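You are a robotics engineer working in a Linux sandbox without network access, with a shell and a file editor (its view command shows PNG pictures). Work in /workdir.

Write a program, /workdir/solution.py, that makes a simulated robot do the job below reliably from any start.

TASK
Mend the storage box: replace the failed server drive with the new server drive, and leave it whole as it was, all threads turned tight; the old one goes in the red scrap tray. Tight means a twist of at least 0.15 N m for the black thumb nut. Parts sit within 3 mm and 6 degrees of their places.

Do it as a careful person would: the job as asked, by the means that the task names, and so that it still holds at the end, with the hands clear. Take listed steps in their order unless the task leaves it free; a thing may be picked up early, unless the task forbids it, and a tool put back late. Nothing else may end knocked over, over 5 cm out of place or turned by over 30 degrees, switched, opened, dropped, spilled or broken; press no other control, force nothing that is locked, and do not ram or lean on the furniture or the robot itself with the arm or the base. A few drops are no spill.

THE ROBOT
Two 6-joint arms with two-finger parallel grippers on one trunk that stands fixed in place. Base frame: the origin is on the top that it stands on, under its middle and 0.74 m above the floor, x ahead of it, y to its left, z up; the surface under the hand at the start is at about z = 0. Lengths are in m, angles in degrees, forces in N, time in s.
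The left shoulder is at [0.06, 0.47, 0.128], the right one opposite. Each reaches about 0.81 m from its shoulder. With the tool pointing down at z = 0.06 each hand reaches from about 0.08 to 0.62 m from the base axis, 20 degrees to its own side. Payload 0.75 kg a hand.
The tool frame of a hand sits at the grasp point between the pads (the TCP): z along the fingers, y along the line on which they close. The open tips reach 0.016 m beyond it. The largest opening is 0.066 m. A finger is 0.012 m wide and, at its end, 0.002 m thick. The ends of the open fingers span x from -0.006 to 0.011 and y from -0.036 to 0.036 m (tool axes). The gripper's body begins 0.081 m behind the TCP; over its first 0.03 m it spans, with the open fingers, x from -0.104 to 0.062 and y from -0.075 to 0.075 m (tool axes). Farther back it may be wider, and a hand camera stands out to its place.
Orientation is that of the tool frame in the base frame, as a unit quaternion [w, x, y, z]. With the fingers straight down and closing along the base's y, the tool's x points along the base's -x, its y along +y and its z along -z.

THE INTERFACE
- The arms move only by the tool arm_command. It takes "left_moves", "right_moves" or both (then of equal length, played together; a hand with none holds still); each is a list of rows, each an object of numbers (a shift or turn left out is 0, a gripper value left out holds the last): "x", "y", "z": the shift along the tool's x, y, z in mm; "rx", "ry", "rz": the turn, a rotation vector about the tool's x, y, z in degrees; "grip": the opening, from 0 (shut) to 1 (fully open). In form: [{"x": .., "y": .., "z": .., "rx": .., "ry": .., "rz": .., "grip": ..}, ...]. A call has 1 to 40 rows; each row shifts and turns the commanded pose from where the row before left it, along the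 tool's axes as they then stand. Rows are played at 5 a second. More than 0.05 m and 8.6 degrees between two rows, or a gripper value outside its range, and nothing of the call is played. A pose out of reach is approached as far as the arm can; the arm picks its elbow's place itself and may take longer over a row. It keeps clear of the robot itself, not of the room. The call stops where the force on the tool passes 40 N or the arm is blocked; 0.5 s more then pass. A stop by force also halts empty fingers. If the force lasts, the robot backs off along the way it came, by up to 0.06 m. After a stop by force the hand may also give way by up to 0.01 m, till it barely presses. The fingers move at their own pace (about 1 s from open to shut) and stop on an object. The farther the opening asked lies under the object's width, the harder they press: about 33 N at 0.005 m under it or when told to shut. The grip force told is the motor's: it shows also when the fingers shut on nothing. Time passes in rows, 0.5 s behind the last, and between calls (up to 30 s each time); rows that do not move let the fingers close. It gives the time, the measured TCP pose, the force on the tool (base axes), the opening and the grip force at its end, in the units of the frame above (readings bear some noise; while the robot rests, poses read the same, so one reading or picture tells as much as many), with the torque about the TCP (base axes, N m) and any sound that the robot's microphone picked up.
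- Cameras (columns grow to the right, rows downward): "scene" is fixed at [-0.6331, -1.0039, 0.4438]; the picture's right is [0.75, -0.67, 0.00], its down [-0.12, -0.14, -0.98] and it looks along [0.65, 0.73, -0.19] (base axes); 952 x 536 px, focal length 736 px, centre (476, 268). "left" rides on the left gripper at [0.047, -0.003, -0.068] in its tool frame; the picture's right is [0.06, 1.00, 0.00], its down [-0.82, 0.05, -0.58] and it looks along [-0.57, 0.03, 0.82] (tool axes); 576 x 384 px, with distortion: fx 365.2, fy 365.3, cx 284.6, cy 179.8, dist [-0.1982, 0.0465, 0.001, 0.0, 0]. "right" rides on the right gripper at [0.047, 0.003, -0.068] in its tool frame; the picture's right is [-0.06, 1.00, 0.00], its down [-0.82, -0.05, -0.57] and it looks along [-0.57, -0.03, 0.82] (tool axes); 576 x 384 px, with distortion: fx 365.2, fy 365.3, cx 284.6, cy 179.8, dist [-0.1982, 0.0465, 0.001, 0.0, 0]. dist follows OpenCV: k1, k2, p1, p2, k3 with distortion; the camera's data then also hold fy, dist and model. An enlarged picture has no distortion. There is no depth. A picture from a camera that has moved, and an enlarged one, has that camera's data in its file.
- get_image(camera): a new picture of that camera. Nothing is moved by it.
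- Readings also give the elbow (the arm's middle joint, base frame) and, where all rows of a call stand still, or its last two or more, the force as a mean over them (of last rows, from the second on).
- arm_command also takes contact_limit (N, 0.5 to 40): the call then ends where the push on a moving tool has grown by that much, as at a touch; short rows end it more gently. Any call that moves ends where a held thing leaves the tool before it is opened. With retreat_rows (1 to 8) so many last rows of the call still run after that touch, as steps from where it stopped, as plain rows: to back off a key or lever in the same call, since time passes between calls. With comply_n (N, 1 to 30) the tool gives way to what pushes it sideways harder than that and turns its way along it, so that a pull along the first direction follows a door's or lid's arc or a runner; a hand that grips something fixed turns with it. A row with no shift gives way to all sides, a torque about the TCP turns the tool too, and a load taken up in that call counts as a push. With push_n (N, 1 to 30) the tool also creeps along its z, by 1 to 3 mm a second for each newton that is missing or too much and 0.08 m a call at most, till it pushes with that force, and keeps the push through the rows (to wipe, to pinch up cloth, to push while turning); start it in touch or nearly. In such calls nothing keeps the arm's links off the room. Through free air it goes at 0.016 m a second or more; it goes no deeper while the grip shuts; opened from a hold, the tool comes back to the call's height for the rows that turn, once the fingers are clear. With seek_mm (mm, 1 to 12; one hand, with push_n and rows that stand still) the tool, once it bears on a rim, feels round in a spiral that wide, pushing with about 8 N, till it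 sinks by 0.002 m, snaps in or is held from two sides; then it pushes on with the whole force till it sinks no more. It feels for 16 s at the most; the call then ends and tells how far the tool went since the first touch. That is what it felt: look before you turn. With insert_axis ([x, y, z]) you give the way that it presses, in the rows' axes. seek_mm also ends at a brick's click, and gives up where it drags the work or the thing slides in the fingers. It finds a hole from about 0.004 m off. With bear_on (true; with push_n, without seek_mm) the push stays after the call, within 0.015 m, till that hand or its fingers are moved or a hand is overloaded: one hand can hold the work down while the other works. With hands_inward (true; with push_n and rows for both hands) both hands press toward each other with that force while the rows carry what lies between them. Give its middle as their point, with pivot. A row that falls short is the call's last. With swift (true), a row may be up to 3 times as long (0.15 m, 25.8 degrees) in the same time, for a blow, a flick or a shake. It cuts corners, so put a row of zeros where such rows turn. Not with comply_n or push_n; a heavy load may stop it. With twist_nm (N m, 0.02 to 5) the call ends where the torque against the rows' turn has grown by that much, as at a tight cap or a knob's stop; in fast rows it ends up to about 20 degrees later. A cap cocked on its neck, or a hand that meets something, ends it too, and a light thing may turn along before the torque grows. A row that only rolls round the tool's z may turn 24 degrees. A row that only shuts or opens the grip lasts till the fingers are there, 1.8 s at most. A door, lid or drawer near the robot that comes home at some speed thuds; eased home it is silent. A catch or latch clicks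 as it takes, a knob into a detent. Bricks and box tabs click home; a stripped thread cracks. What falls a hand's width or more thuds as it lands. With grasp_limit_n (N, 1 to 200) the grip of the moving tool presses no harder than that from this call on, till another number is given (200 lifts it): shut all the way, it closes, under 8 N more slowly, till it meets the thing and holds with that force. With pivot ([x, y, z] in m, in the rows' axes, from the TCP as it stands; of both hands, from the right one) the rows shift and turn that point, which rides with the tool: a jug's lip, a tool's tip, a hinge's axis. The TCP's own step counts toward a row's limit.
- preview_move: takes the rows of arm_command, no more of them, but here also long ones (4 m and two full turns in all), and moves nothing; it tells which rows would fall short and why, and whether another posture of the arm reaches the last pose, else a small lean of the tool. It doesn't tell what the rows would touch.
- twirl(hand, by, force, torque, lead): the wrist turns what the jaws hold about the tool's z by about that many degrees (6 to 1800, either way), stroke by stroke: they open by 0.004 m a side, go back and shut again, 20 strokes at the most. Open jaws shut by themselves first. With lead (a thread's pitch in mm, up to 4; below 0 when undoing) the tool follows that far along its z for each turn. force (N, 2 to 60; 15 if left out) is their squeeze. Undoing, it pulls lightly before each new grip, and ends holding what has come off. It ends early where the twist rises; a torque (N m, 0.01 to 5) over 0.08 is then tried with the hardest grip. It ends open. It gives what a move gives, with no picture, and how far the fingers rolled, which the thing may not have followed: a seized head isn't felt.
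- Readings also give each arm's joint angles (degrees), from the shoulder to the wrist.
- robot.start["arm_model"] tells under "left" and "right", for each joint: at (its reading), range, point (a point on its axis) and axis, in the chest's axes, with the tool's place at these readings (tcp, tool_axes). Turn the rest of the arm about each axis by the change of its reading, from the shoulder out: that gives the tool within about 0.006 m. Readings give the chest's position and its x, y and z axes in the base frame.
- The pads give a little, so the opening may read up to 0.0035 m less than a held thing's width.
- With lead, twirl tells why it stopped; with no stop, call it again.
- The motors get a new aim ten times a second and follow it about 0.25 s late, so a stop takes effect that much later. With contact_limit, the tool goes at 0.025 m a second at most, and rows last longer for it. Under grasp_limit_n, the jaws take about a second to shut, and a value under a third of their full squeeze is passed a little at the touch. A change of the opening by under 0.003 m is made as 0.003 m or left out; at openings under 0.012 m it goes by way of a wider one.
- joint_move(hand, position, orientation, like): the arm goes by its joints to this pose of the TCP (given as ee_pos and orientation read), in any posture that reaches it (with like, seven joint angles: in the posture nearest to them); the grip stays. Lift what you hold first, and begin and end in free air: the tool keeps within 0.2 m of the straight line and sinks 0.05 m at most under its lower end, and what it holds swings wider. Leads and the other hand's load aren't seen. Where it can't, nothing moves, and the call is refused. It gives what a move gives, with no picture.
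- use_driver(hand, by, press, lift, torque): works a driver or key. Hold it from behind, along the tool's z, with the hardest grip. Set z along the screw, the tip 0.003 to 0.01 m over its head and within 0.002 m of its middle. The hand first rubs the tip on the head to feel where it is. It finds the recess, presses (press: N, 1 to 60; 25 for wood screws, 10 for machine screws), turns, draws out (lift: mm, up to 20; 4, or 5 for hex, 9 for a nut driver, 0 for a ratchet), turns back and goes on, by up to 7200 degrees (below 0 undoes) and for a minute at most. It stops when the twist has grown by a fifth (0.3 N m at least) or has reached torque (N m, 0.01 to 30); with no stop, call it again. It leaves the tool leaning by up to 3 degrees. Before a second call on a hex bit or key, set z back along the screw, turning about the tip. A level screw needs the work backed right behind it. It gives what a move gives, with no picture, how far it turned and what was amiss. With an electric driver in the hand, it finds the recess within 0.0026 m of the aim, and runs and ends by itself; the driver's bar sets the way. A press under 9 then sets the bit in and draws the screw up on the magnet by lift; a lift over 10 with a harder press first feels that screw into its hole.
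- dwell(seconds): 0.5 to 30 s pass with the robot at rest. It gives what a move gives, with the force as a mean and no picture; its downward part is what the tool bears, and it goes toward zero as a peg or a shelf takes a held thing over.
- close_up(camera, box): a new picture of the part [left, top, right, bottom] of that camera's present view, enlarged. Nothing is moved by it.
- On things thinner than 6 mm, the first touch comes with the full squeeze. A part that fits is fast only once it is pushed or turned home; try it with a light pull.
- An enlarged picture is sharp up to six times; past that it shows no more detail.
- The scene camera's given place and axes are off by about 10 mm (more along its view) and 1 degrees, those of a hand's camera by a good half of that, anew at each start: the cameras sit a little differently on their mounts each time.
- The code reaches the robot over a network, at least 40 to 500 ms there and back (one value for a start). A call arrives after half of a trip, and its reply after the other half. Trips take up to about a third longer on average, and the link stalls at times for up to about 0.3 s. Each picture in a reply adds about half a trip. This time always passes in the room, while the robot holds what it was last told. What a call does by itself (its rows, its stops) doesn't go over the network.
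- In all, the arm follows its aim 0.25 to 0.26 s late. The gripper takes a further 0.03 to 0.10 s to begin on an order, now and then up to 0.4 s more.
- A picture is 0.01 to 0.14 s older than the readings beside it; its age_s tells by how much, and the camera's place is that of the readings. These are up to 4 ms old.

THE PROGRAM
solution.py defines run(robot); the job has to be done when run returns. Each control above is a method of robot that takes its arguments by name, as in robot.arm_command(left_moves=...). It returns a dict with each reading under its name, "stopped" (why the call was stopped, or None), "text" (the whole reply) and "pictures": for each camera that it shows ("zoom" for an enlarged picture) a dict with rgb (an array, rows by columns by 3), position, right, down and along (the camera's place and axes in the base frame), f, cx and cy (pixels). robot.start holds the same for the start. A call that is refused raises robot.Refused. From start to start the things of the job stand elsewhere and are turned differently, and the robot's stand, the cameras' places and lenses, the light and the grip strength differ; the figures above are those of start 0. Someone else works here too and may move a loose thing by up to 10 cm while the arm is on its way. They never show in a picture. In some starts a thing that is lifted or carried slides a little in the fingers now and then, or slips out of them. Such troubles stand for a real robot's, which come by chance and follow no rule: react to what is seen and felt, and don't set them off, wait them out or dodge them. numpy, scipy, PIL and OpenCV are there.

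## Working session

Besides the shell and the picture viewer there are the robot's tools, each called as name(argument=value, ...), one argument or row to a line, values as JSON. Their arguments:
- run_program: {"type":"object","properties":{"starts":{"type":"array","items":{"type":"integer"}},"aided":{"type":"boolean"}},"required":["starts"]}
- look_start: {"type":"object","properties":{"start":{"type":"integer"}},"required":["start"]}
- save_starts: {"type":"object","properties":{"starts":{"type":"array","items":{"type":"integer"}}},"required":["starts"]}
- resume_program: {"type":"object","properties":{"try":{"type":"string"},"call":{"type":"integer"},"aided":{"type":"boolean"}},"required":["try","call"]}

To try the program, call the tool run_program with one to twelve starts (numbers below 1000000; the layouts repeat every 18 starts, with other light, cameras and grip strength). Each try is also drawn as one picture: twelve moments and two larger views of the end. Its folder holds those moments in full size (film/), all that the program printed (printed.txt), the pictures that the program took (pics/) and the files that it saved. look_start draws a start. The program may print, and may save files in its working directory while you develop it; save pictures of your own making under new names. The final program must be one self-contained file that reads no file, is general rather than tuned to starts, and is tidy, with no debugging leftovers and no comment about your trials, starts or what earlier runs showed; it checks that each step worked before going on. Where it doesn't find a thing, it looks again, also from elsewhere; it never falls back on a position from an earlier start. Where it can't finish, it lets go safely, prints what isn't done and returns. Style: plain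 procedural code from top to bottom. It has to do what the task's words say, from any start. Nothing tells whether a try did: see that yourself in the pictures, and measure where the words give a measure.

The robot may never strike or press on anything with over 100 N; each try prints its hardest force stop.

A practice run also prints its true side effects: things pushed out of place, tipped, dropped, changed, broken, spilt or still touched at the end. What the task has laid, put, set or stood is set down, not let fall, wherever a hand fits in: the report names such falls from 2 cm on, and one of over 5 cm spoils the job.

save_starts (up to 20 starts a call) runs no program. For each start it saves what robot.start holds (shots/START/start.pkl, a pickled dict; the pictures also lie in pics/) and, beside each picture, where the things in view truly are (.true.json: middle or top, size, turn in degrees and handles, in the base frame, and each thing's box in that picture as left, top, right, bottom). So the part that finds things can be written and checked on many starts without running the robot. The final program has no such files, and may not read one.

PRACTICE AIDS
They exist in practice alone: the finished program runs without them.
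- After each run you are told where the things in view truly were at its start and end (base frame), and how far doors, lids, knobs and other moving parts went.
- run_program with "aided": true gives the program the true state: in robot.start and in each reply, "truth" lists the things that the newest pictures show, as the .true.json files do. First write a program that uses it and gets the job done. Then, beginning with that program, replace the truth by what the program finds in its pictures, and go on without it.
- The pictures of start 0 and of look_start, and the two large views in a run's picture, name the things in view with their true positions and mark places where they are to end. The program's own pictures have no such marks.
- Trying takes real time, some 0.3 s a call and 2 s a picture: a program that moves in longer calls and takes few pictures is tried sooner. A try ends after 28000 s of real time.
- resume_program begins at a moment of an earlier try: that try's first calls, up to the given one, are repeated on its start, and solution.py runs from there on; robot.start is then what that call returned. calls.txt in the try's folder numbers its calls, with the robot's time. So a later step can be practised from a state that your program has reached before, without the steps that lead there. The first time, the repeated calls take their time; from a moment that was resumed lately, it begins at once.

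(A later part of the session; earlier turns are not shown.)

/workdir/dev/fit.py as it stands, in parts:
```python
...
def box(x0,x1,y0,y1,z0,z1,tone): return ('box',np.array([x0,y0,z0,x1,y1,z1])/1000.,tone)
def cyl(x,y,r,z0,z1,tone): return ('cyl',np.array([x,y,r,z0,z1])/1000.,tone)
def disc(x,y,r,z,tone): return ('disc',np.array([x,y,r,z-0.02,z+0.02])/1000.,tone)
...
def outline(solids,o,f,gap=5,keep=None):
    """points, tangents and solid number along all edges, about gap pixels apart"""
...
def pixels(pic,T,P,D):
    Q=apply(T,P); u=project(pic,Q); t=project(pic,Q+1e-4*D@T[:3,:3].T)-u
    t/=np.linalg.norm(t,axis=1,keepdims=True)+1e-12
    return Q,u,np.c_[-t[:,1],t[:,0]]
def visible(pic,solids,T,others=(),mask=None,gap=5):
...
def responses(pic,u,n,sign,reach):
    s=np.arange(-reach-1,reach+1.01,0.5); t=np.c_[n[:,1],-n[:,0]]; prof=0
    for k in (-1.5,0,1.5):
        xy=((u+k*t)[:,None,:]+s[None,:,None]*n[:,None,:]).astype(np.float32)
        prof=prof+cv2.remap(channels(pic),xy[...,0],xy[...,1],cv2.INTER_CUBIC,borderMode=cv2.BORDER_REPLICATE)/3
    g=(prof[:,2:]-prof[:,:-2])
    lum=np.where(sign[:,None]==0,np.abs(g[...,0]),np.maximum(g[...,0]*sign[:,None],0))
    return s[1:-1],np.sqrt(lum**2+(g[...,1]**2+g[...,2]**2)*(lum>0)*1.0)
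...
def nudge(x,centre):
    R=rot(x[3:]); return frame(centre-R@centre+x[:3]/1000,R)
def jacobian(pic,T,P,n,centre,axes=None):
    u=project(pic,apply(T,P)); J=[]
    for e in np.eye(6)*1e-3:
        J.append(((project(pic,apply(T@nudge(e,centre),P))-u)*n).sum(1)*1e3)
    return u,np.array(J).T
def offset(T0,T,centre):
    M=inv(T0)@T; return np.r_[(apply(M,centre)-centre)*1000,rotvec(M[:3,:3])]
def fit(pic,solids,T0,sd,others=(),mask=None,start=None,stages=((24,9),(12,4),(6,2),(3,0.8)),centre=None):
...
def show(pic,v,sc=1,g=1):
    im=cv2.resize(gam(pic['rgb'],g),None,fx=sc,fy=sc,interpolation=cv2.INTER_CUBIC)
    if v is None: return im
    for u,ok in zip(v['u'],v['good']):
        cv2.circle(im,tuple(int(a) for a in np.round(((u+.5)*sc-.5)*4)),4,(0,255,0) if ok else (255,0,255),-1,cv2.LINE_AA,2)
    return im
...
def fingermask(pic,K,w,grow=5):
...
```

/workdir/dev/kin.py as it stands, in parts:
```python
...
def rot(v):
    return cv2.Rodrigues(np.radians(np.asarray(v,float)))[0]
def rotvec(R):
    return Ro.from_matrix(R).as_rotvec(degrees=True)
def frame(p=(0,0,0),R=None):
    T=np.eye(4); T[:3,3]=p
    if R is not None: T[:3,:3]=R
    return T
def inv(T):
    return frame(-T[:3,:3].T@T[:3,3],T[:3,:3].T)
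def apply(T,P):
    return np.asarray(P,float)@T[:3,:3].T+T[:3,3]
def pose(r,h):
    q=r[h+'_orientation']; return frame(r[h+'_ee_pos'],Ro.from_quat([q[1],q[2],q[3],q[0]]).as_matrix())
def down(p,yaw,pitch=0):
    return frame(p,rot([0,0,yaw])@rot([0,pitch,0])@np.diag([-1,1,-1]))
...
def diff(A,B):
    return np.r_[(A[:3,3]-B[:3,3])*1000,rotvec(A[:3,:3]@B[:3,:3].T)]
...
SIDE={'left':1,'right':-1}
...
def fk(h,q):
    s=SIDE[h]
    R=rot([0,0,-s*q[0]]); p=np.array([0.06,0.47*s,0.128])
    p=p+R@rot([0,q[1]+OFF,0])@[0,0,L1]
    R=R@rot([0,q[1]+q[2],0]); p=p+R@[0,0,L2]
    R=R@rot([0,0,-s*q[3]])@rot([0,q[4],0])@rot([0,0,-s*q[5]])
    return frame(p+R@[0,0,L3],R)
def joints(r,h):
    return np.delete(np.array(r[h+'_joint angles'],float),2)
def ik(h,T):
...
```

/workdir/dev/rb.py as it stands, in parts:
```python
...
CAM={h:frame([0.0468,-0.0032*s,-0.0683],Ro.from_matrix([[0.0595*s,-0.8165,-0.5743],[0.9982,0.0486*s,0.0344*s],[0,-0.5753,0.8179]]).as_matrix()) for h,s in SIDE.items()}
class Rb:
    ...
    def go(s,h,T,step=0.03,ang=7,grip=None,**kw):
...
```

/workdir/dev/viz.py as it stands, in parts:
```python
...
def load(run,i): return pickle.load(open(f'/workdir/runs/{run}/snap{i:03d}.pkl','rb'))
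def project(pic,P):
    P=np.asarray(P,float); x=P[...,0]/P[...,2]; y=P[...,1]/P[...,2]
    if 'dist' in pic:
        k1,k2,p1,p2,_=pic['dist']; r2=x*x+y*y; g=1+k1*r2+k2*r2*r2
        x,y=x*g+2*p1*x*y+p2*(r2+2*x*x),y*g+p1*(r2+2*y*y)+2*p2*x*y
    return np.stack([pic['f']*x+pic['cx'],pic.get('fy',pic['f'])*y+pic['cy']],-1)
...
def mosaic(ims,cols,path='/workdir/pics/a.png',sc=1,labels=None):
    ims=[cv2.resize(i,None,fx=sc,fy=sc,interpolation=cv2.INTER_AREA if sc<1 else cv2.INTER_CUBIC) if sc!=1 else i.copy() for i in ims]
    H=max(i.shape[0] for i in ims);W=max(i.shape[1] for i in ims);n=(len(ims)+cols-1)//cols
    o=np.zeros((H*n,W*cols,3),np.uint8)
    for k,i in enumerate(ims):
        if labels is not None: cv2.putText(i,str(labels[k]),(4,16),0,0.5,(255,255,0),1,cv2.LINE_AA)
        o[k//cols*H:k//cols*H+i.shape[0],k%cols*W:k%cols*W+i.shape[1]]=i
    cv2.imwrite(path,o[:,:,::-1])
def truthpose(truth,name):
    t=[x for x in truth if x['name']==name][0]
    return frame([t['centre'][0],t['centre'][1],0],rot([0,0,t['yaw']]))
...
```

View /workdir/pics/a.png

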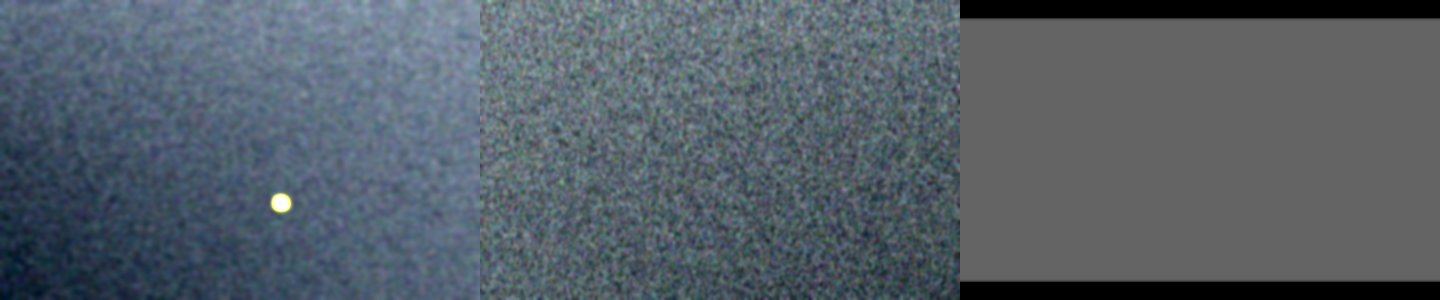

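```bash
cd /workdir
cd dev; sed -i 's/^FINGER=.*/FINGER=np.array([[16.5,26.3,-30],[10,-0.23,12.95],[-1.27,0.33,14.4],[-15.3,3.43,-35]],float)/' fit.py
cat > t_hood.py <<'EOF'
from fit import *
from scipy.optimize import least_squares
p0=dict(hl=110,hw=52,top=151,low=68,cl=110,cw=52,nx=90,nr=12,nt=166,bx=36,bw=6,b0=171,b1=181,px0=24,px1=36,pw=6,hole=3)
def model(p):
    S=[box(-p['hl'],p['hl'],-p['hw'],p['hw'],p['low'],p['top'],0.9),box(-p['cl'],p['cl'],-p['cw'],p['cw'],0,p['low'],0.1),box(-p['bx'],p['bx'],-p['bw'],p['bw'],p['b0'],p['b1'],0.1)]
    for s in (1,-1):
        S+=[cyl(s*p['nx'],0,p['nr'],p['top'],p['nt'],0.1),disc(s*p['nx'],0,p['hole'],p['nt'],0.0),box(*sorted([s*p['px0'],s*p['px1']]),-p['pw'],p['pw'],p['top'],p['b0'],0.1)]
    return S
def coarse(pic,solids,T,mask,reach=40,others=()):
    v=visible(pic,solids,T,others,mask); _,u,n=pixels(pic,T,v['P'],v['D'])
    s,g=responses(pic,u,n,v['sign'],int(reach*1.5)); g=cv2.GaussianBlur((g*g/(g*g+225)).astype(np.float32),(21,1),5)*v['weight'][:,None]
    c=u.mean(0); r=np.sqrt(((u-c)**2).sum(1).mean()); best=[]
    d=np.arange(-reach,reach+1,3); G=np.stack(np.meshgrid(d,d),-1).reshape(-1,2)
    for sc in (-.08,-.04,0,.04,.08):
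        for a in (-.06,-.03,0,.03,.06):
            e=G@n.T+(((u-c)@np.array([[sc,a],[-a,sc]]))*n).sum(1)
            k=np.clip(np.round((e-s[0])*2).astype(int),0,len(s)-1); t=g[np.arange(len(u)),k].sum(1); i=t.argmax(); best.append((t[i],e[i]))
    e=max(best,key=lambda b:b[0])[1]
    _,J=jacobian(pic,T,v['P'],n,v['P'].mean(0))
    return T@nudge(np.linalg.solve(J.T@J/len(u)+np.diag([1e-3]*3+[0.3]*3),J.T@e/len(u)),v['P'].mean(0))
KS={('004_start0','left'):[0.85,1.03,0.14,-0.24,0.33,0.22],('004_start0','right'):[1.8,3.48,-10.05,-1.81,0.71,0.1],('004_start1','left'):[-0.14,-1.54,2.38,0.26,-0.12,0.33],('004_start1','right'):[-0.31,2.71,7.09,-0.53,-0.17,-0.13]}
def bundle(model,p,free,data):
    p=dict(p)
    def resid(p,T,d,v):
        P=outline(model(p),inv(v['T'])[:3,3],0,keep=v['N'])[0][v['idx']]
        return ((project(d['pic'],apply(T,P))-v['obs'])*v['n']).sum(1)*np.sqrt(v['w'])*v['good'],P
    H=np.zeros((len(free),)*2); g=np.zeros(len(free))
    for d,v in data:
        r,P=resid(p,v['T'],d,v); A=np.array([(resid({**p,k:p[k]+.01},v['T'],d,v)[0]-r)*100 for k in free]).T
        B=jacobian(d['pic'],v['T'],P,v['n'],v['centre'])[1]*(np.sqrt(v['w'])*v['good'])[:,None]
        A=A-B@np.linalg.solve(B.T@B+1e-3*np.eye(6),B.T@A); H+=A.T@A; g+=A.T@r
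    x=-np.linalg.solve(H+0.3*np.eye(len(free)),g)
    for k,a in zip(free,x): p[k]=round(float(p[k]+a),2)
    return p
if __name__=='__main__':
    data=[];p=p0
    for run in ['004_start0','004_start1']:
        for i in list(range(22))+list(range(29,51)):
            d=load(run,i); h=d['h']; pic=d['pic']; d['run']=run; K=CAM[h]@nudge(np.array(KS[run,h]),np.zeros(3)); d['K']=K
            d['B']=truthpose(load(run,22)['truth']+d['truth']+load(run,0)['truth'],'storage box chassis')
            d['T0']=T0=inv(pose(d['r'],h)@K)@d['B']; d['mask']=fingermask(pic,K,d['r'][h+'_gripper_width'])
            T=coarse(pic,model(p),T0,d['mask'])
            v=fit(pic,model(p),T0,[20,20,20,4,4,4],mask=d['mask'],start=T,stages=((12,4),(6,2),(3,1)))
            data.append((d,v))
    for it in range(5):
        p=bundle(model,p,[k for k in p if k not in('nx','top')],[x for x in data if x[1]['score']>0.55]); print(p,np.median([v['rms'] for d,v in data]))
        data=[(d,fit(d['pic'],model(p),d['T0'],[20,20,20,4,4,4],mask=d['mask'],start=v['T'],stages=((5,1.5 if it<3 else 0.7),))) for d,v in data]
    print(np.round([v['score'] for d,v in data],2))
    mosaic([show(d['pic'],v) for d,v in data[::10]],3)
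    pickle.dump([({k:a for k,a in d.items() if k not in('pic','mask')},v) for d,v in data],open('hoodfits.pkl','wb'))
EOF
time python3 t_hood.py
```

```text
{'hl': 110.14, 'hw': 52.11, 'top': 151, 'low': 66.68, 'cl': 109.91, 'cw': 51.94, 'nx': 90, 'nr': 11.9, 'nt': 165.81, 'bx': 36.06, 'bw': 6.34, 'b0': 170.29, 'b1': 180.88, 'px0': 24.07, 'px1': 36.13, 'pw': 6.24, 'hole': 2.66} 0.5248627929493688
{'hl': 110.13, 'hw': 52.12, 'top': 151, 'low': 67.42, 'cl': 109.96, 'cw': 51.28, 'nx': 90, 'nr': 11.82, 'nt': 165.66, 'bx': 35.99, 'bw': 6.62, 'b0': 168.08, 'b1': 180.53, 'px0': 24.07, 'px1': 36.14, 'pw': 6.39, 'hole': 2.62} 0.7168229186809372
{'hl': 110.1, 'hw': 52.1, 'top': 151, 'low': 67.55, 'cl': 109.95, 'cw': 51.12, 'nx': 90, 'nr': 11.76, 'nt': 165.61, 'bx': 35.97, 'bw': 6.83, 'b0': 167.54, 'b1': 180.29, 'px0': 24.15, 'px1': 36.11, 'pw': 6.48, 'hole': 2.62} 0.6638644362814949
{'hl': 110.08, 'hw': 52.08, 'top': 151, 'low': 67.56, 'cl': 109.92, 'cw': 51.07, 'nx': 90, 'nr': 11.73, 'nt': 165.57, 'bx': 35.94, 'bw': 6.97, 'b0': 167.61, 'b1': 180.12, 'px0': 24.23, 'px1': 36.1, 'pw': 6.56, 'hole': 2.62} 0.6659029589251655
{'hl': 110.13, 'hw': 52.13, 'top': 151, 'low': 67.6, 'cl': 109.98, 'cw': 51.13, 'nx': 90, 'nr': 11.8, 'nt': 165.69, 'bx': 35.9, 'bw': 7.14, 'b0': 167.98, 'b1': 179.86, 'px0': 24.24, 'px1': 36.08, 'pw': 6.53, 'hole': 2.62} 0.3701055516613119
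[0.87 0.84 0.82 0.85 0.83 0.81 0.88 0.84 0.79 0.81 0.78 0.89 0.76 0.81 0.78 0.74 0.78 0.84 0.77 0.83 0.84 0.86 0.84 0.86 0.91 0.88 0.89 0.89 0.86 0.89 0.87 0.88 0.88
 0.87 0.86 0.85 0.89 0.8  0.87 0.84 0.83 0.84 0.81 0.88 0.85 0.82 0.86 0.83 0.87 0.86 0.84 0.84 0.87 0.86 0.89 0.89 0.89 0.82 0.8  0.79 0.87 0.79 0.8  0.68 0.81 0.79
 0.87 0.83 0.88 0.81 0.86 0.91 0.86 0.88 0.84 0.84 0.86 0.87 0.89 0.85 0.79 0.84 0.79 0.79 0.85 0.85 0.8  0.73]
real	0m25.595s
user	0m34.293s
sys	0m1.953s
```

View /workdir/pics/a.png

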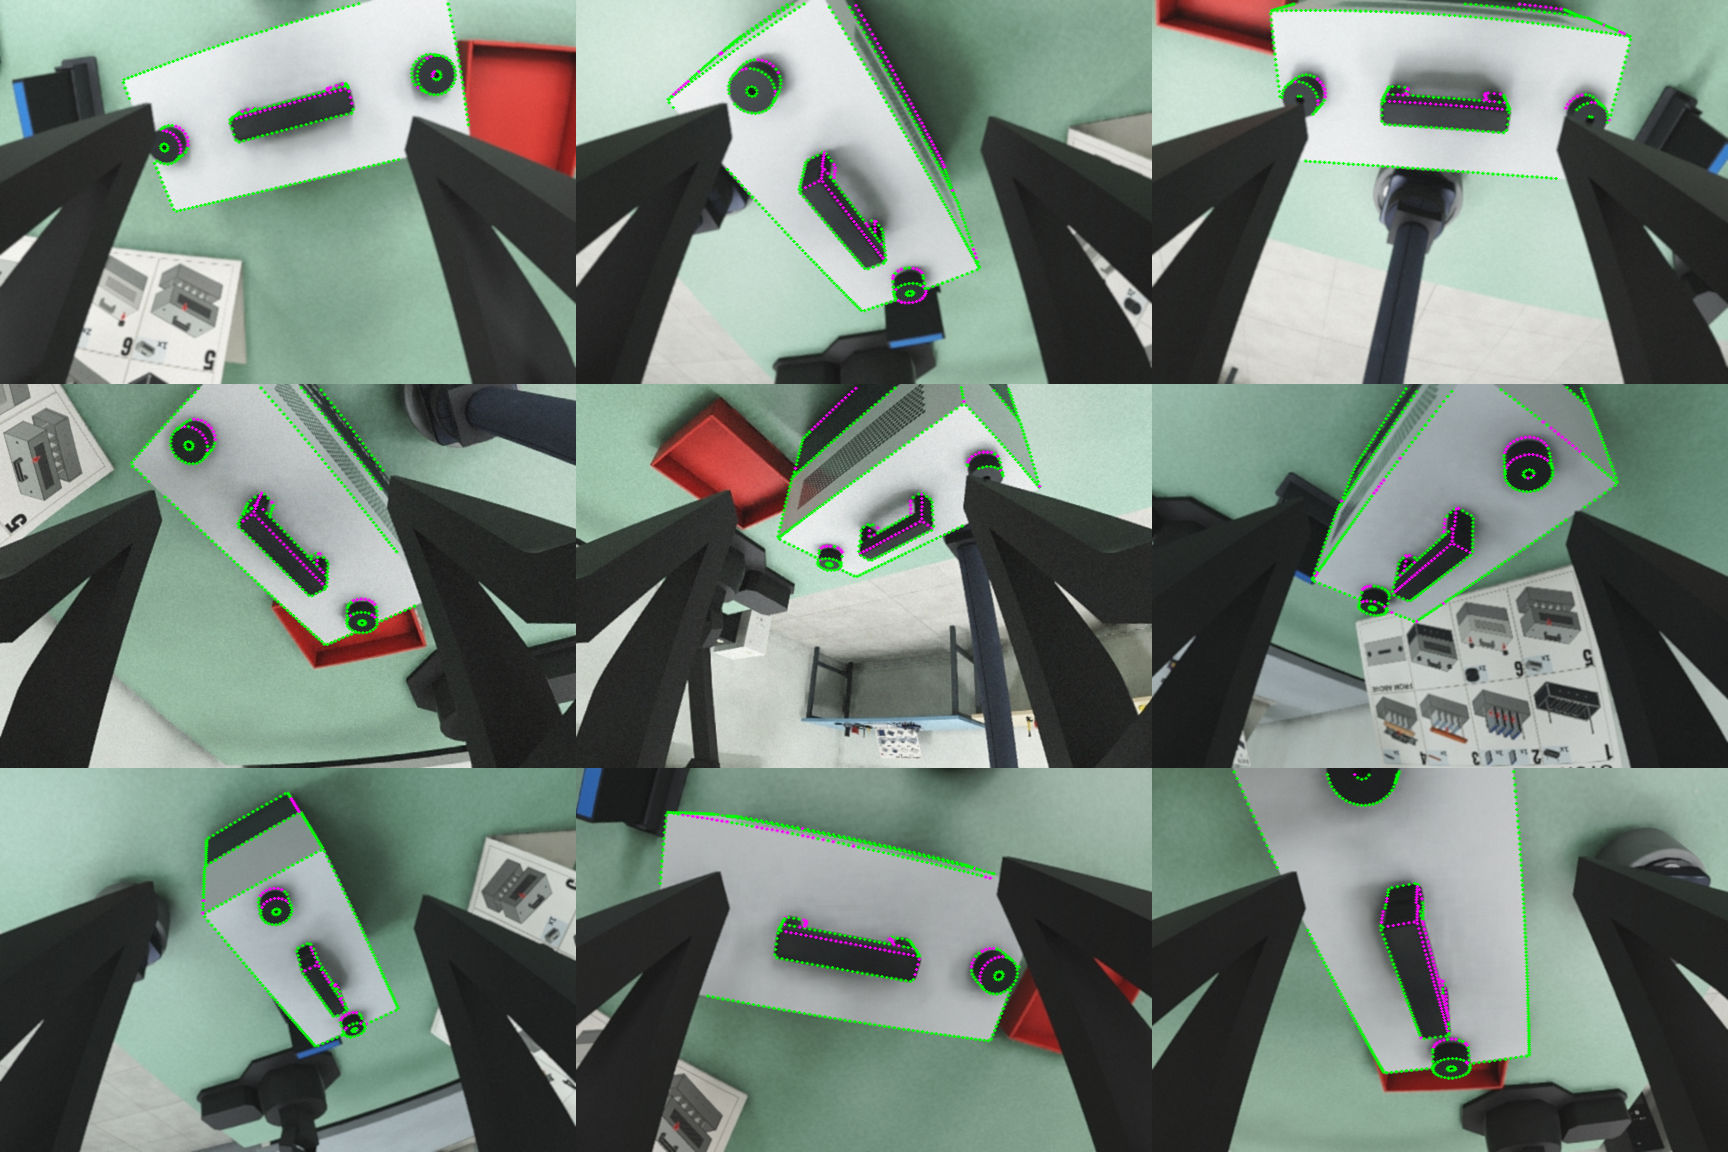

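```bash
cd /workdir/dev; cat > t_err.py <<'EOF'
from fit import *
import kin
from scipy.optimize import least_squares
D=pickle.load(open('hoodfits.pkl','rb'))
# nominal link constants from readings
def res(x):
    kin.L1,kin.L2,kin.L3,kin.OFF=x
    return np.concatenate([diff(fk(d['h'],joints(d['r'],d['h'])),pose(d['r'],d['h']))[:3] for d,v in D])
so=least_squares(res,[kin.L1,kin.L2,kin.L3,kin.OFF],x_scale=[1e-3]*3+[.1]); print(so.x.tolist(),so.fun.reshape(-1,3).std(0),so.fun.reshape(-1,3).mean(0))
for run in ['004_start0','004_start1']:
  for h in SIDE:
    L=[(d,v) for d,v in D if d['run']==run and d['h']==h]
    E=np.array([diff(d['B']@inv(v['T'])@inv(d['K']),pose(d['r'],h)) for d,v in L])
    print(run,h,'raw tcp err mean',E.mean(0),'sd',E.std(0))
    def feats(d):
        q=joints(d['r'],h); qc=ik(h,d['cmd'][h]); T=fk(h,q)
        # gravity levers
        a=np.radians([q[1]+11.3,q[1]+q[2]]); s=SIDE[h]; R=rot([0,0,-s*q[0]]); tz=R.T@T[:3,2]
        ax5=np.array([np.sin(a[1]),0,np.cos(a[1])]); ax6=R.T@rot([0,0,-s*q[0]])@rot([0,q[1]+q[2],0])@rot([0,0,-s*q[3]])@[0,1,0]
        tq=np.cross(tz,[0,0,-1])
        return q,np.sign(qc-q),np.array([0,np.sin(a[0]),np.sin(a[1]),tq@ax5,tq@ax6,0])
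    Fe=[feats(d) for d,v in L]
    for name,use in (('off',0),('off+sag',1),('off+sag+lash',2),('off+sag+gain',3)):
        def res(x,raw=False):
            r=[]
            for (d,v),(q,sg,g) in zip(L,Fe):
                dq=x[:6]+(x[15:21]*g if use>0 else 0)+(x[21:27]*sg if use==2 else 0)+(x[21:27]*(q-[60,0,70,0,90,0])/57 if use==3 else 0)
                K=d['K']@nudge(x[6:12],np.zeros(3)); B=d['B']@frame([x[12]/1000,x[13]/1000,0],rot([0,0,x[14]]))
                Tm=inv(pose(d['r'],h)@inv(fk(h,q))@fk(h,q+dq)@K)@B
                o=offset(v['T'],Tm,v['centre'])
                r.append(o if raw else np.linalg.cholesky(np.linalg.inv(np.linalg.inv(v['H'])+np.diag([.3,.3,.3,.1,.1,.1])**2)).T@o)
            return np.array(r) if raw else np.r_[np.concatenate(r),x[:6]/5,x[6:12]/[5,5,5,2,2,2],x[12:15]/.3,x[15:]/3]
        so=least_squares(res,np.zeros(27),loss='soft_l1'); x=so.x
        print('  ',name,round(so.cost),'rms',np.round(res(x,True).std(0),2),'\n      dq',np.round(x[:6],2),'K',np.round(x[6:12],2),'sag',np.round(x[15:21],2),'x',np.round(x[21:],2))
EOF
time python3 t_err.py
```

```text
[0.3058827220971745, 0.30010242475211907, 0.1997655738159337, 11.212716199340967] [0.2464 0.1892 0.2482] [ 0.0364  0.018  -0.0125]
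004_start0 left raw tcp err mean [-2.5451 -5.9643 -2.3084  0.1591 -0.1863  0.6292] sd [1.1316 0.5644 1.2985 0.9    0.6737 0.2839]
   off 85 rms [0.53 0.8  0.77 0.24 0.14 0.12] 
      dq [ 0.78  0.3  -0.31 -0.53 -0.73  0.85] K [ 0.99  0.11  2.87  0.69 -0.48 -0.69] sag [0. 0. 0. 0. 0. 0.] x [0. 0. 0. 0. 0. 0.]
   off+sag 71 rms [0.41 0.74 0.63 0.24 0.14 0.12] 
      dq [ 0.78  0.36 -0.91 -0.58 -0.85  0.83] K [ 0.93  0.66  2.2   0.76 -0.52 -0.7 ] sag [-0.    0.12  0.63  0.47  0.15  0.  ] x [0. 0. 0. 0. 0. 0.]
   off+sag+lash 62 rms [0.42 0.66 0.62 0.23 0.15 0.1 ] 
      dq [ 0.79  0.33 -1.03 -0.65 -0.84  0.95] K [ 0.73  0.6   2.42  0.76 -0.5  -0.67] sag [-0.    0.14  0.74  0.45  0.21 -0.  ] x [-0.04 -0.02  0.    0.07 -0.01  0.04]
   off+sag+gain 66 rms [0.37 0.74 0.49 0.24 0.14 0.1 ] 
      dq [ 0.71  0.44 -1.81 -0.61 -0.73  0.93] K [ 0.88  0.52  3.11  0.78 -0.52 -0.71] sag [ 0.   -0.54  1.4  -1.21  0.41 -0.  ] x [0.31 0.89 0.2  1.65 0.26 0.1 ]
004_start0 right raw tcp err mean [-3.9003  5.7759  1.2869  0.7049  0.1106 -4.5617] sd [0.8385 1.264  1.5876 0.9666 1.4819 0.3155]
   off 77 rms [0.61 0.67 0.7  0.31 0.2  0.15] 
      dq [ 0.64 -0.36 -0.35 -0.32 -1.1   4.37] K [ 1.84 -0.1   4.02  1.41 -0.63 -0.09] sag [0. 0. 0. 0. 0. 0.] x [0. 0. 0. 0. 0. 0.]
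   off+sag 73 rms [0.64 0.66 0.59 0.31 0.2  0.14] 
      dq [ 0.65 -0.32 -0.81 -0.34 -1.12  4.33] K [ 1.82  0.23  3.73  1.46 -0.62 -0.09] sag [-0.    0.05  0.44 -0.25  0.02  0.  ] x [0. 0. 0. 0. 0. 0.]
   off+sag+lash 55 rms [0.49 0.37 0.58 0.3  0.17 0.13] 
      dq [ 0.62 -0.34 -0.95 -0.37 -1.19  4.25] K [ 1.93  0.31  3.4   1.37 -0.63 -0.12] sag [-0.    0.12  0.66 -0.21  0.17  0.  ] x [0.03 0.02 0.02 0.12 0.07 0.07]
   off+sag+gain 70 rms [0.58 0.63 0.58 0.31 0.19 0.14] 
      dq [ 0.63 -0.31  0.23 -0.35 -1.04  4.42] K [ 1.95  0.27  3.84  1.48 -0.62 -0.1 ] sag [-0.    0.06 -0.71  0.37 -0.39  0.  ] x [ 0.06  0.18  0.31  0.58 -0.03  0.03]
004_start1 left raw tcp err mean [ 4.4189  6.2802 -2.1736  0.7076  0.9573 -0.2516] sd [3.0086 1.1323 1.6344 0.8129 0.9334 0.4762]
   off 87 rms [0.58 0.86 0.58 0.3  0.15 0.11] 
      dq [-1.15 -0.33  0.27  0.95  1.91 -0.33] K [-0.48 -2.19  2.35 -1.07  0.01  0.14] sag [0. 0. 0. 0. 0. 0.] x [0. 0. 0. 0. 0. 0.]
   off+sag 78 rms [0.62 0.83 0.45 0.28 0.17 0.11] 
      dq [-1.17 -0.12 -0.7   0.98  1.92 -0.38] K [-0.52 -1.91  1.97 -0.96  0.02  0.17] sag [-0.   -0.1   0.86  0.51 -0.32  0.  ] x [0. 0. 0. 0. 0. 0.]
   off+sag+lash 63 rms [0.48 0.72 0.48 0.28 0.15 0.1 ] 
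      dq [-1.17 -0.22 -0.56  0.96  2.01 -0.47] K [-0.25 -2.19  2.36 -1.07  0.    0.13] sag [0.   0.05 0.69 0.28 0.03 0.  ] x [-0.01  0.01  0.06  0.07  0.01  0.07]
   off+sag+gain 71 rms [0.6  0.81 0.47 0.27 0.16 0.09] 
      dq [-1.13 -0.14 -0.01  1.01  1.94 -0.53] K [-0.27 -1.8   1.31 -0.92  0.01  0.15] sag [ 0.    0.65  0.01 -2.12 -0.63  0.  ] x [-0.2  -0.54  0.28  2.5   0.13 -0.03]
004_start1 right raw tcp err mean [-3.3419 -0.8786 -0.7285  0.5552  2.9464  1.4858] sd [1.4609 1.8859 2.6018 1.2215 1.1172 0.4563]
   off 97 rms [0.55 0.77 0.68 0.38 0.27 0.16] 
      dq [-1.11 -0.23  0.04  3.31  0.24 -1.51] K [-0.2  -0.21  2.76  0.85  0.3  -0.04] sag [0. 0. 0. 0. 0. 0.] x [0. 0. 0. 0. 0. 0.]
   off+sag 93 rms [0.52 0.76 0.49 0.37 0.25 0.16] 
      dq [-1.05 -0.15  0.39  3.28  0.1  -1.55] K [-0.34  0.48  2.15  0.92  0.33 -0.02] sag [ 0.    0.07 -0.32 -0.4  -0.01  0.  ] x [0. 0. 0. 0. 0. 0.]
   off+sag+lash 81 rms [0.46 0.65 0.54 0.38 0.27 0.17] 
      dq [-1.14 -0.25  0.18  3.27  0.11 -1.67] K [-0.59  0.46  1.99  0.85  0.34  0.01] sag [ 0.    0.11  0.04 -0.3  -0.09  0.  ] x [-0.05  0.01  0.02  0.07  0.02 -0.03]
   off+sag+gain 88 rms [0.47 0.79 0.47 0.37 0.28 0.18] 
      dq [-1.23 -0.92  1.26  3.26  0.49 -1.53] K [-0.29 -0.53  4.01  0.9   0.34 -0.01] sag [ 0.    2.67 -1.32  0.59 -0.15 -0.  ] x [ 0.47 -2.16  0.15  0.92 -0.27  0.07]
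real	0m30.690s
user	0m30.819s
sys	0m0.048s
```

```bash
cd /workdir; sed -i 's/^L1,L2,L3,OFF=.*/L1,L2,L3,OFF=0.30594,0.3000,0.1998,11.31/' dev/kin.py; cat > solution.py <<'EOF'
import sys; sys.path.insert(0,'/workdir/dev')
from rb import *
def run(robot):
    b=Rb(robot); log=[]
    b.go('left',down([0.28,0.42,0.32],0))
    h='right'
    def rec(tag):
        log.append((tag,b.cmd[h].copy(),{k:v for k,v in b.r.items() if k not in('pictures','truth')}))
    for p in ([0.25,-0.3,0.25],[0.2,-0.02,0.24]):
        b.go(h,down(p,60)); rec('go')
        q0=ik(h,b.cmd[h])
        for a in [1.5,0,0.3,0.6,0.9,1.2,1.5,1.5,1.2,0.9,0.6,0.3,0,-0.3,-0.6,1.5,-1.5]:
            b.go(h,fk(h,q0+a*np.array([1,1,-1,2,2,2]))); rec(a)
        b.r=robot.dwell(seconds=10); rec('dwell')
    # contact stop on the table
    b.go(h,down([0.25,-0.3,0.25],60)); b.go(h,down([0.27,-0.36,0.045],60),grip=0); rec('go')
    for lim in (6,12):
        b.go(h,down([0.27,-0.36,-0.01],60),step=0.004,contact_limit=lim); rec('contact'); print(b.r['text'])
        b.cmd[h]=pose(b.r,h)
        b.r=robot.arm_command(right_moves=[{},{},{}]); rec('still')
        b.go(h,down([0.27,-0.36,0.045],60)); rec('up')
    b.go(h,down([0.27,-0.36,0.025],60),step=0.004); rec('go')
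    b.r=robot.arm_command(right_moves=[{}]*15,push_n=8); rec('push'); print(b.r['text']); b.cmd[h]=pose(b.r,h)
    b.r=robot.arm_command(right_moves=[{},{},{}]); rec('still')
    b.go(h,down([0.27,-0.36,0.045],60)); rec('up')
    pickle.dump(log,open('log.pkl','wb'))
    for tag,C,r in log:
        q=ik(h,pose(r,h)); print(tag,np.round(ik(h,C)-q,2),np.round(diff(pose(r,h),C)[:3],1),r[h+'_ee_pos'][2],r[h+'_contact_force'],r.get(h+'_mean force',''))
EOF
```

```text
(no output)
```

run_program(
  starts=[0],
)

```text
start 0: the program ran to its end; ended at 87 s after 51 calls; force stops 0; side effects: none; picture: runs/008_start0/film.png
truly, at the start (base frame, m): storage box chassis middle [0.154, 0.017, 0.079], turned -76.0 degrees; storage box hood middle [0.154, 0.017, 0.125], turned -76.0 degrees; new server drive middle [0.158, -0.245, 0.054], turned -90.0 degrees; black thumb nut middle [0.132, 0.105, 0.158], turned -76.0 degrees; black thumb nut middle [0.176, -0.07, 0.158], turned -76.0 degrees; red scrap tray middle [0.193, 0.245, 0.018], turned -90.0 degrees; leaflet middle [0.457, -0.28, 0.133], turned -93.0 degrees
truly, at the end (base frame, m): storage box chassis middle [0.154, 0.017, 0.079], turned -76.0 degrees; storage box hood middle [0.154, 0.017, 0.125], turned -76.0 degrees; new server drive middle [0.158, -0.245, 0.054], turned -90.0 degrees; black thumb nut middle [0.132, 0.105, 0.158], turned -76.0 degrees; black thumb nut middle [0.176, -0.07, 0.158], turned -76.0 degrees; leaflet middle [0.457, -0.28, 0.133], turned -93.0 degrees; red scrap tray middle [0.193, 0.245, 0.018], turned -90.0 degrees
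[-2.9, -9.2, -5.3] 
0 [-0.11 -0.92  0.13 -0.22  0.05  0.11] [-0.9  2.6 -6.9] 0.2331 [2.4, 9.2, 3.1] 
0.3 [ 0.25 -0.61 -0.19  0.4   0.18  0.76] [ 3.6  0.2 -6. ] 0.2331 [-0.1, 2.1, 0.0] 
0.6 [ 0.43 -0.38 -0.38  0.18  0.06  0.56] [ 4.  -1.2 -5. ] 0.2332 [-0.2, -1.8, -1.5] 
0.9 [ 0.31 -0.11 -0.57  0.45 -0.07  0.5 ] [ 3.5 -2.5 -3.8] 0.2336 [-0.3, -4.2, -4.0] 
1.2 [ 0.22  0.35 -0.82  0.53  0.    0.49] [ 2.7 -3.5 -1.3] 0.2353 [-1.6, -6.7, -4.5] 
1.5 [ 0.31  0.45 -0.39  0.2  -0.34  0.78] [ 2.2 -3.7  1.8] 0.2376 [-2.3, -8.5, -3.5] 
1.5 [ 0.31  0.43 -0.32  0.19 -0.37  0.52] [ 2.2 -3.6  1.9] 0.2377 [-2.3, -8.6, -3.5] [-1.96, -8.35, -4.18]
1.2 [-0.01  0.17 -0.05 -0.08 -0.34  0.  ] [-0.8 -1.5  1.2] 0.2378 [-0.9, -3.4, -1.9] 
0.9 [-0.32 -0.03  0.07 -0.01 -0.21 -0.44] [-2.7  0.2  0.1] 0.2375 [0.0, 1.4, 1.0] 
0.6 [-0.54 -0.37  0.43 -0.02 -0.26 -0.31] [-4.1  2.  -0.8] 0.2374 [-0.3, 3.3, 2.1] 
0.3 [-0.29 -0.74  0.4  -0.2  -0.21 -0.16] [-2.5  2.4 -4.1] 0.235 [1.8, 7.7, 2.7] 
0 [-0.36 -0.65 -0.22 -0.06  0.3  -0.27] [-2.5  2.6 -6.5] 0.2335 [2.4, 10.0, 3.2] 
-0.3 [-0.48 -0.68 -0.22  0.07  0.16 -0.49] [-3.1  2.4 -6.7] 0.2342 [2.0, 10.0, 3.4] 
-0.6 [-0.33 -0.63 -0.12 -0.06 -0.07 -0.45] [-2.6  1.6 -5.8] 0.2361 [1.8, 9.4, 4.3] 
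1.5 [ 0.35  0.93 -1.63  0.28  0.68  0.63] [ 2.7 -4.2 -0.7] 0.2351 [-1.8, -8.4, -3.5] 
-1.5 [-0.22 -0.39 -1.03 -0.28  0.65 -0.28] [-2.4  1.4 -8.6] 0.2365 [2.8, 8.9, 3.4] 
dwell [-0.17 -0.17 -1.35 -0.05  0.85 -0.2 ] [-1.4  0.5 -8.4] 0.2367 [2.6, 6.2, 2.2] [2.18, 7.41, 2.62]
go [ 0.09  0.54  0.15 -1.07 -0.05  1.02] [0.3 3.  2.9] 0.0479 [0.3, 0.7, 2.1] 
contact [ 0.06  4.81  1.82 -1.06 -5.87  0.73] [ 2.2  3.7 26.2] 0.0162 [-0.5, -1.1, 1.5] 
still [ 0.03  0.03 -0.01 -0.17 -0.03  0.25] [-0.2  0.2  0.1] 0.0163 [-0.1, -0.3, 1.1] [0.12, -0.21, 0.13]
up [ 0.51 -0.66 -0.21 -0.24  0.07  0.92] [-1.3 -2.3 -3.6] 0.0414 [-0.9, 0.2, -3.2] 
contact [ 0.21  4.67  1.92  0.13 -6.    0.12] [ 3.7  0.6 25.9] 0.0159 [-0.8, -0.1, 1.5] 
still [-0.08 -0.09  0.13  0.01 -0.27  0.01] [-0.3  0.2  0.1] 0.016 [0.0, 0.2, 0.6] [0.05, -0.08, 0.26]
up [ 0.2  -0.42 -0.46 -0.11  0.19  0.37] [-2.5 -1.9 -3.6] 0.0414 [-1.8, -0.1, -2.9] 
go [ 0.21  0.56  0.31 -0.04 -0.18  0.34] [2.6 0.5 3.5] 0.0285 [-0.3, 0.8, 2.4] 
push [ 0.16 -1.75 -0.47 -0.04  2.8   0.29] [ 3.   0.9 -9. ] 0.016 [-0.5, -0.4, 9.0] [-0.38, -0.27, 9.02]
still [ 0.    0.02  0.01  0.   -0.02 -0.  ] [0.  0.  0.1] 0.0161 [1.0, 1.0, 7.9] [0.13, 0.28, 8.16]
up [ 0.17 -0.85 -1.37  0.09  0.73  0.37] [-6.8 -4.6 -8.9] 0.0361 [-0.2, -1.0, -2.9]
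```

```bash
cd /workdir; grep -v '^left\|^chest\|elbow\|joint\|finger\|gripper\|orient' runs/008_start0/printed.txt | cut -c1-330
```

```text
STOP stopped in row 10 (right hand): the force on the tool changed by as much as was asked; the commanded pose now lies on the row's line, as far along as the tool got topped in row 10 (right hand): the force on the tool changed by as much as was asked; the commanded pose now lies on the row's line, as far along as the tool got
time: 70.6
right_ee_pos: [0.2722, -0.3563, 0.0162]
right_contact_force: [-0.5, -1.1, 1.5]
right_torque: [0.06, 0.0, 0.06]
stopped in row 10 (right hand): the force on the tool changed by as much as was asked; the commanded pose now lies on the row's line, as far along as the tool got
STOP stopped in row 11 (right hand): the force on the tool changed by as much as was asked; the commanded pose now lies on the row's line, as far along as the tool got 1.0]]
stopped in row 11 (right hand): the force on the tool changed by as much as was asked; the commanded pose now lies on the row's line, as far along as the tool got
time: 76.0
right_ee_pos: [0.2737, -0.3594, 0.0159]
right_contact_force: [-0.8, -0.1, 1.5]
right_torque: [0.05, -0.02, 0.07]
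stopped in row 11 (right hand): the force on the tool changed by as much as was asked; the commanded pose now lies on the row's line, as far along as the tool got
time: 84.1
right_ee_pos: [0.273, -0.3591, 0.016]
right_contact_force: [-0.5, -0.4, 9.0]
right_mean force: [-0.38, -0.27, 9.02]
right_torque: [-0.06, 0.08, -0.02]
go [ 0.36 -0.2   0.8  -0.29 -0.31  0.34] [1.8 0.8 3.3] 0.2533 [2.6, 3.2, 3.2] 
1.5 [ 1.09  0.77 -0.67 -0.1   0.19  1.45] [ 0.9 -5.2 -0. ] 0.2516 [-1.3, -2.7, -3.5] 
0 [ 0.72 -0.05  0.19 -0.72 -0.24  0.78] [ 0.4 -0.6  0.8] 0.2508 [2.1, 3.1, 2.8] 
0.3 [ 1.02  0.3  -0.19 -0.46  0.47  1.15] [ 2.3 -1.9  0.3] 0.2506 [3.9, 2.1, 3.2] 
0.6 [ 1.2   0.63 -0.51 -0.31  0.56  1.44] [ 2.2 -3.8  0.2] 0.2507 [1.0, -0.4, 0.7] 
0.9 [ 1.06  0.75 -0.75 -0.18  0.23  1.04] [ 0.5 -5.  -0.6] 0.2503 [-2.0, -2.4, -2.5] 
1.2 [ 1.06  0.84 -0.97 -0.47  0.23  1.1 ] [-0.8 -4.8 -1.2] 0.25 [-2.9, -2.6, -4.1] 
1.5 [ 1.16  0.64 -0.89 -0.28  0.24  1.36] [ 0.5 -5.1 -1.7] 0.2499 [-1.4, -3.0, -3.5] 
1.5 [ 1.13  0.61 -0.85 -0.28  0.22  1.32] [ 0.5 -4.9 -1.6] 0.25 [-1.7, -2.5, -1.6] [-1.51, -2.75, -2.95]
1.2 [ 0.76  0.28 -0.54 -0.56  0.04  0.8 ] [-0.5 -2.4 -1.4] 0.2498 [1.4, 1.0, 1.1] 
0.9 [ 0.51  0.06 -0.21 -0.47  0.22  0.47] [ 0.5 -0.4 -0.8] 0.2501 [2.8, 1.8, 2.1] 
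0.6 [ 0.36  0.   -0.1  -0.66  0.29  0.57] [ 0.1  1.  -0.4] 0.2501 [2.8, 3.4, 2.2] 
0.3 [ 0.09  0.04 -0.06 -0.42  0.26 -0.09] [-0.2  1.2 -0.2] 0.2501 [2.5, 3.5, 2.5] 
0 [ 0.28  0.02 -0.   -0.76  0.25  0.34] [-0.3  1.6  0.1] 0.2501 [1.9, 2.1, 1.9] 
-0.3 [ 0.21  0.29 -0.11 -0.65  0.16  0.17] [-1.2  0.7  0.7] 0.2505 [3.0, 4.1, 2.2] 
-0.6 [ 0.12  0.11  0.02 -0.56  0.18  0.32] [-0.6  1.4  0.6] 0.2502 [2.3, 3.9, 2.5] 
1.5 [ 1.11  0.68 -0.92 -0.04  0.29  1.23] [ 0.9 -5.6 -1.7] 0.2499 [-2.2, -2.9, -2.9] 
-1.5 [ 0.47 -0.07  0.27 -0.75  0.05  0.71] [0.5 1.1 1. ] 0.2503 [2.1, 2.8, 2.4] 
dwell [ 0.51  0.07 -0.02 -0.63  0.18  0.75] [0.3 0.2 0.1] 0.2494 [1.5, 2.4, 1.7] [1.82, 2.75, 1.86]
go [ 0.    0.17 -0.35  0.25  0.11  0.31] [ 0.6 -1.  -0.4] 0.2396 [-1.7, -7.9, -3.9] 
1.5 [ 0.37 -0.07  0.33  0.36 -0.37  0.62] [ 3.9 -1.5  1.1] 0.2369 [-2.9, -9.2, -5.3] 
0 [-0.11 -0.92  0.13 -0.22  0.05  0.11] [-0.9  2.6 -6.9] 0.2331 [2.4, 9.2, 3.1] 
0.3 [ 0.25 -0.61 -0.19  0.4   0.18  0.76] [ 3.6  0.2 -6. ] 0.2331 [-0.1, 2.1, 0.0] 
0.6 [ 0.43 -0.38 -0.38  0.18  0.06  0.56] [ 4.  -1.2 -5. ] 0.2332 [-0.2, -1.8, -1.5] 
0.9 [ 0.31 -0.11 -0.57  0.45 -0.07  0.5 ] [ 3.5 -2.5 -3.8] 0.2336 [-0.3, -4.2, -4.0] 
1.2 [ 0.22  0.35 -0.82  0.53  0.    0.49] [ 2.7 -3.5 -1.3] 0.2353 [-1.6, -6.7, -4.5] 
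1.5 [ 0.31  0.45 -0.39  0.2  -0.34  0.78] [ 2.2 -3.7  1.8] 0.2376 [-2.3, -8.5, -3.5] 
1.5 [ 0.31  0.43 -0.32  0.19 -0.37  0.52] [ 2.2 -3.6  1.9] 0.2377 [-2.3, -8.6, -3.5] [-1.96, -8.35, -4.18]
1.2 [-0.01  0.17 -0.05 -0.08 -0.34  0.  ] [-0.8 -1.5  1.2] 0.2378 [-0.9, -3.4, -1.9] 
0.9 [-0.32 -0.03  0.07 -0.01 -0.21 -0.44] [-2.7  0.2  0.1] 0.2375 [0.0, 1.4, 1.0] 
0.6 [-0.54 -0.37  0.43 -0.02 -0.26 -0.31] [-4.1  2.  -0.8] 0.2374 [-0.3, 3.3, 2.1] 
0.3 [-0.29 -0.74  0.4  -0.2  -0.21 -0.16] [-2.5  2.4 -4.1] 0.235 [1.8, 7.7, 2.7] 
0 [-0.36 -0.65 -0.22 -0.06  0.3  -0.27] [-2.5  2.6 -6.5] 0.2335 [2.4, 10.0, 3.2] 
-0.3 [-0.48 -0.68 -0.22  0.07  0.16 -0.49] [-3.1  2.4 -6.7] 0.2342 [2.0, 10.0, 3.4] 
-0.6 [-0.33 -0.63 -0.12 -0.06 -0.07 -0.45] [-2.6  1.6 -5.8] 0.2361 [1.8, 9.4, 4.3] 
1.5 [ 0.35  0.93 -1.63  0.28  0.68  0.63] [ 2.7 -4.2 -0.7] 0.2351 [-1.8, -8.4, -3.5] 
-1.5 [-0.22 -0.39 -1.03 -0.28  0.65 -0.28] [-2.4  1.4 -8.6] 0.2365 [2.8, 8.9, 3.4] 
dwell [-0.17 -0.17 -1.35 -0.05  0.85 -0.2 ] [-1.4  0.5 -8.4] 0.2367 [2.6, 6.2, 2.2] [2.18, 7.41, 2.62]
go [ 0.09  0.54  0.15 -1.07 -0.05  1.02] [0.3 3.  2.9] 0.0479 [0.3, 0.7, 2.1] 
contact [ 0.06  4.81  1.82 -1.06 -5.87  0.73] [ 2.2  3.7 26.2] 0.0162 [-0.5, -1.1, 1.5] 
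still [ 0.03  0.03 -0.01 -0.17 -0.03  0.25] [-0.2  0.2  0.1] 0.0163 [-0.1, -0.3, 1.1] [0.12, -0.21, 0.13]
up [ 0.51 -0.66 -0.21 -0.24  0.07  0.92] [-1.3 -2.3 -3.6] 0.0414 [-0.9, 0.2, -3.2] 
contact [ 0.21  4.67  1.92  0.13 -6.    0.12] [ 3.7  0.6 25.9] 0.0159 [-0.8, -0.1, 1.5] 
still [-0.08 -0.09  0.13  0.01 -0.27  0.01] [-0.3  0.2  0.1] 0.016 [0.0, 0.2, 0.6] [0.05, -0.08, 0.26]
up [ 0.2  -0.42 -0.46 -0.11  0.19  0.37] [-2.5 -1.9 -3.6] 0.0414 [-1.8, -0.1, -2.9] 
go [ 0.21  0.56  0.31 -0.04 -0.18  0.34] [2.6 0.5 3.5] 0.0285 [-0.3, 0.8, 2.4] 
push [ 0.16 -1.75 -0.47 -0.04  2.8   0.29] [ 3.   0.9 -9. ] 0.016 [-0.5, -0.4, 9.0] [-0.38, -0.27, 9.02]
still [ 0.    0.02  0.01  0.   -0.02 -0.  ] [0.  0.  0.1] 0.0161 [1.0, 1.0, 7.9] [0.13, 0.28, 8.16]
up [ 0.17 -0.85 -1.37  0.09  0.73  0.37] [-6.8 -4.6 -8.9] 0.0361 [-0.2, -1.0, -2.9] 
```

```bash
cd /workdir; cat > dev/ctl.py <<'EOF'
from kin import *
def jac(h,q):
    T=fk(h,q); return np.array([diff(fk(h,q+e),T)*100 for e in np.eye(6)*0.01]).T
def measured(r,h):
    """joint angles that agree best with the rounded readings"""
    q=joints(r,h); J=jac(h,q); e=diff(pose(r,h),fk(h,q))
    W=1/np.array([.05,.05,.05,.05,.05,.05])**2
    return q+np.linalg.solve((J.T*W)@J+np.eye(6)/0.035**2,J.T@(W*e))
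def between(A,B,f):
    return frame(A[:3,3]+f*(B[:3,3]-A[:3,3]),A[:3,:3]@rot(f*rotvec(A[:3,:3].T@B[:3,:3])))
def row(A,B):
    M=inv(A)@B; return dict(zip(('x','y','z','rx','ry','rz'),map(float,np.r_[M[:3,3]*1000,rotvec(M[:3,:3])])))
class Arm:
    def __init__(s,robot,h,r):
        s.robot=robot; s.h=h; s.r=r; s.q=measured(r,h); s.lag=np.zeros(6); s.band=np.array([.35,.42,.42,.2,.2,.45])
        s.P=np.array([np.diag([.4**2,.12**2])]*6); s.dir=np.zeros(6)
    def play(s,Q,hold=1,rest=True,least=0.02,**kw):
        h=s.h; cmd=s.q+s.lag; prev=s.q; sign=np.zeros(6); C=[]
        for q in Q:
            m=np.abs(q-prev)>least; sign=np.where(m,np.sign(q-prev),sign); prev=np.where(m,q,prev)
            C.append(prev+s.band*sign)
        C+=[C[-1]]*hold+([prev] if rest else [])
        T=[fk(h,c) for c in [cmd]+C]
        r=s.robot.arm_command(**{h+'_moves':[row(a,b) for a,b in zip(T[:-1],T[1:])]},**kw)
        q=measured(r,h); far=np.linalg.norm(diff(T[0],T[-1])*[1,1,1,3,3,3]); bias=np.zeros(6)
        for j in range(6):
            s.P[j,0,0]+=0.03**2+(0.004*far)**2; s.P[j,1,1]+=(0.0005*far)**2+0.005**2
            if sign[j]:
                Hm=np.array([1,sign[j]]); K=s.P[j]@Hm/(Hm@s.P[j]@Hm+0.04**2); x=K*(prev[j]-q[j])
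                s.P[j]-=np.outer(K,Hm@s.P[j]); bias[j]=x[0]; s.band[j]=np.clip(s.band[j]+x[1],0.05,1.2)
        s.dir=np.where(np.abs(q-s.q)>0.05,np.where(sign!=0,sign,np.sign(q-s.q)),s.dir)
        s.lag=C[-1]-bias-q; s.q=q; s.r=r; s.sign=sign
        return r
    def line(s,T,step=25,ang=6,**kw):
        A=fk(s.h,s.q); d=diff(T,A); n=int(max(1,np.ceil(np.linalg.norm(d[:3])/step),np.ceil(np.linalg.norm(d[3:])/ang)))
        f=np.arange(1,n+1)/n
        if n>1: f=np.r_[f[:-1],1-0.4/n,1-0.1/n,1]
        return s.play([ik(s.h,between(A,T,a)) for a in f],**kw)
EOF
cat > solution.py <<'EOF'
import sys; sys.path.insert(0,'/workdir/dev')
from rb import *
from ctl import *
def run(robot):
    b=Rb(robot); log=[]
    b.go('left',down([0.28,0.42,0.32],0))
    h='right'; a=Arm(robot,h,b.r)
    for T in (down([0.25,-0.3,0.25],60),down([0.2,-0.02,0.24],60),down([0.2,-0.02,0.21],60),down([0.203,-0.018,0.21],62),down([0.3,-0.3,0.2],100),down([0.3,-0.3,0.03],100)):
        for i in range(6):
            a.line(T,hold=2); e=diff(fk(h,a.q),T); print(np.round(e,2),a.sign.astype(int),np.round(ik(h,T)-a.q,2),np.round(a.band,2),a.r[h+'_contact_force'])
        print()
EOF
```

```text
(no output)
```

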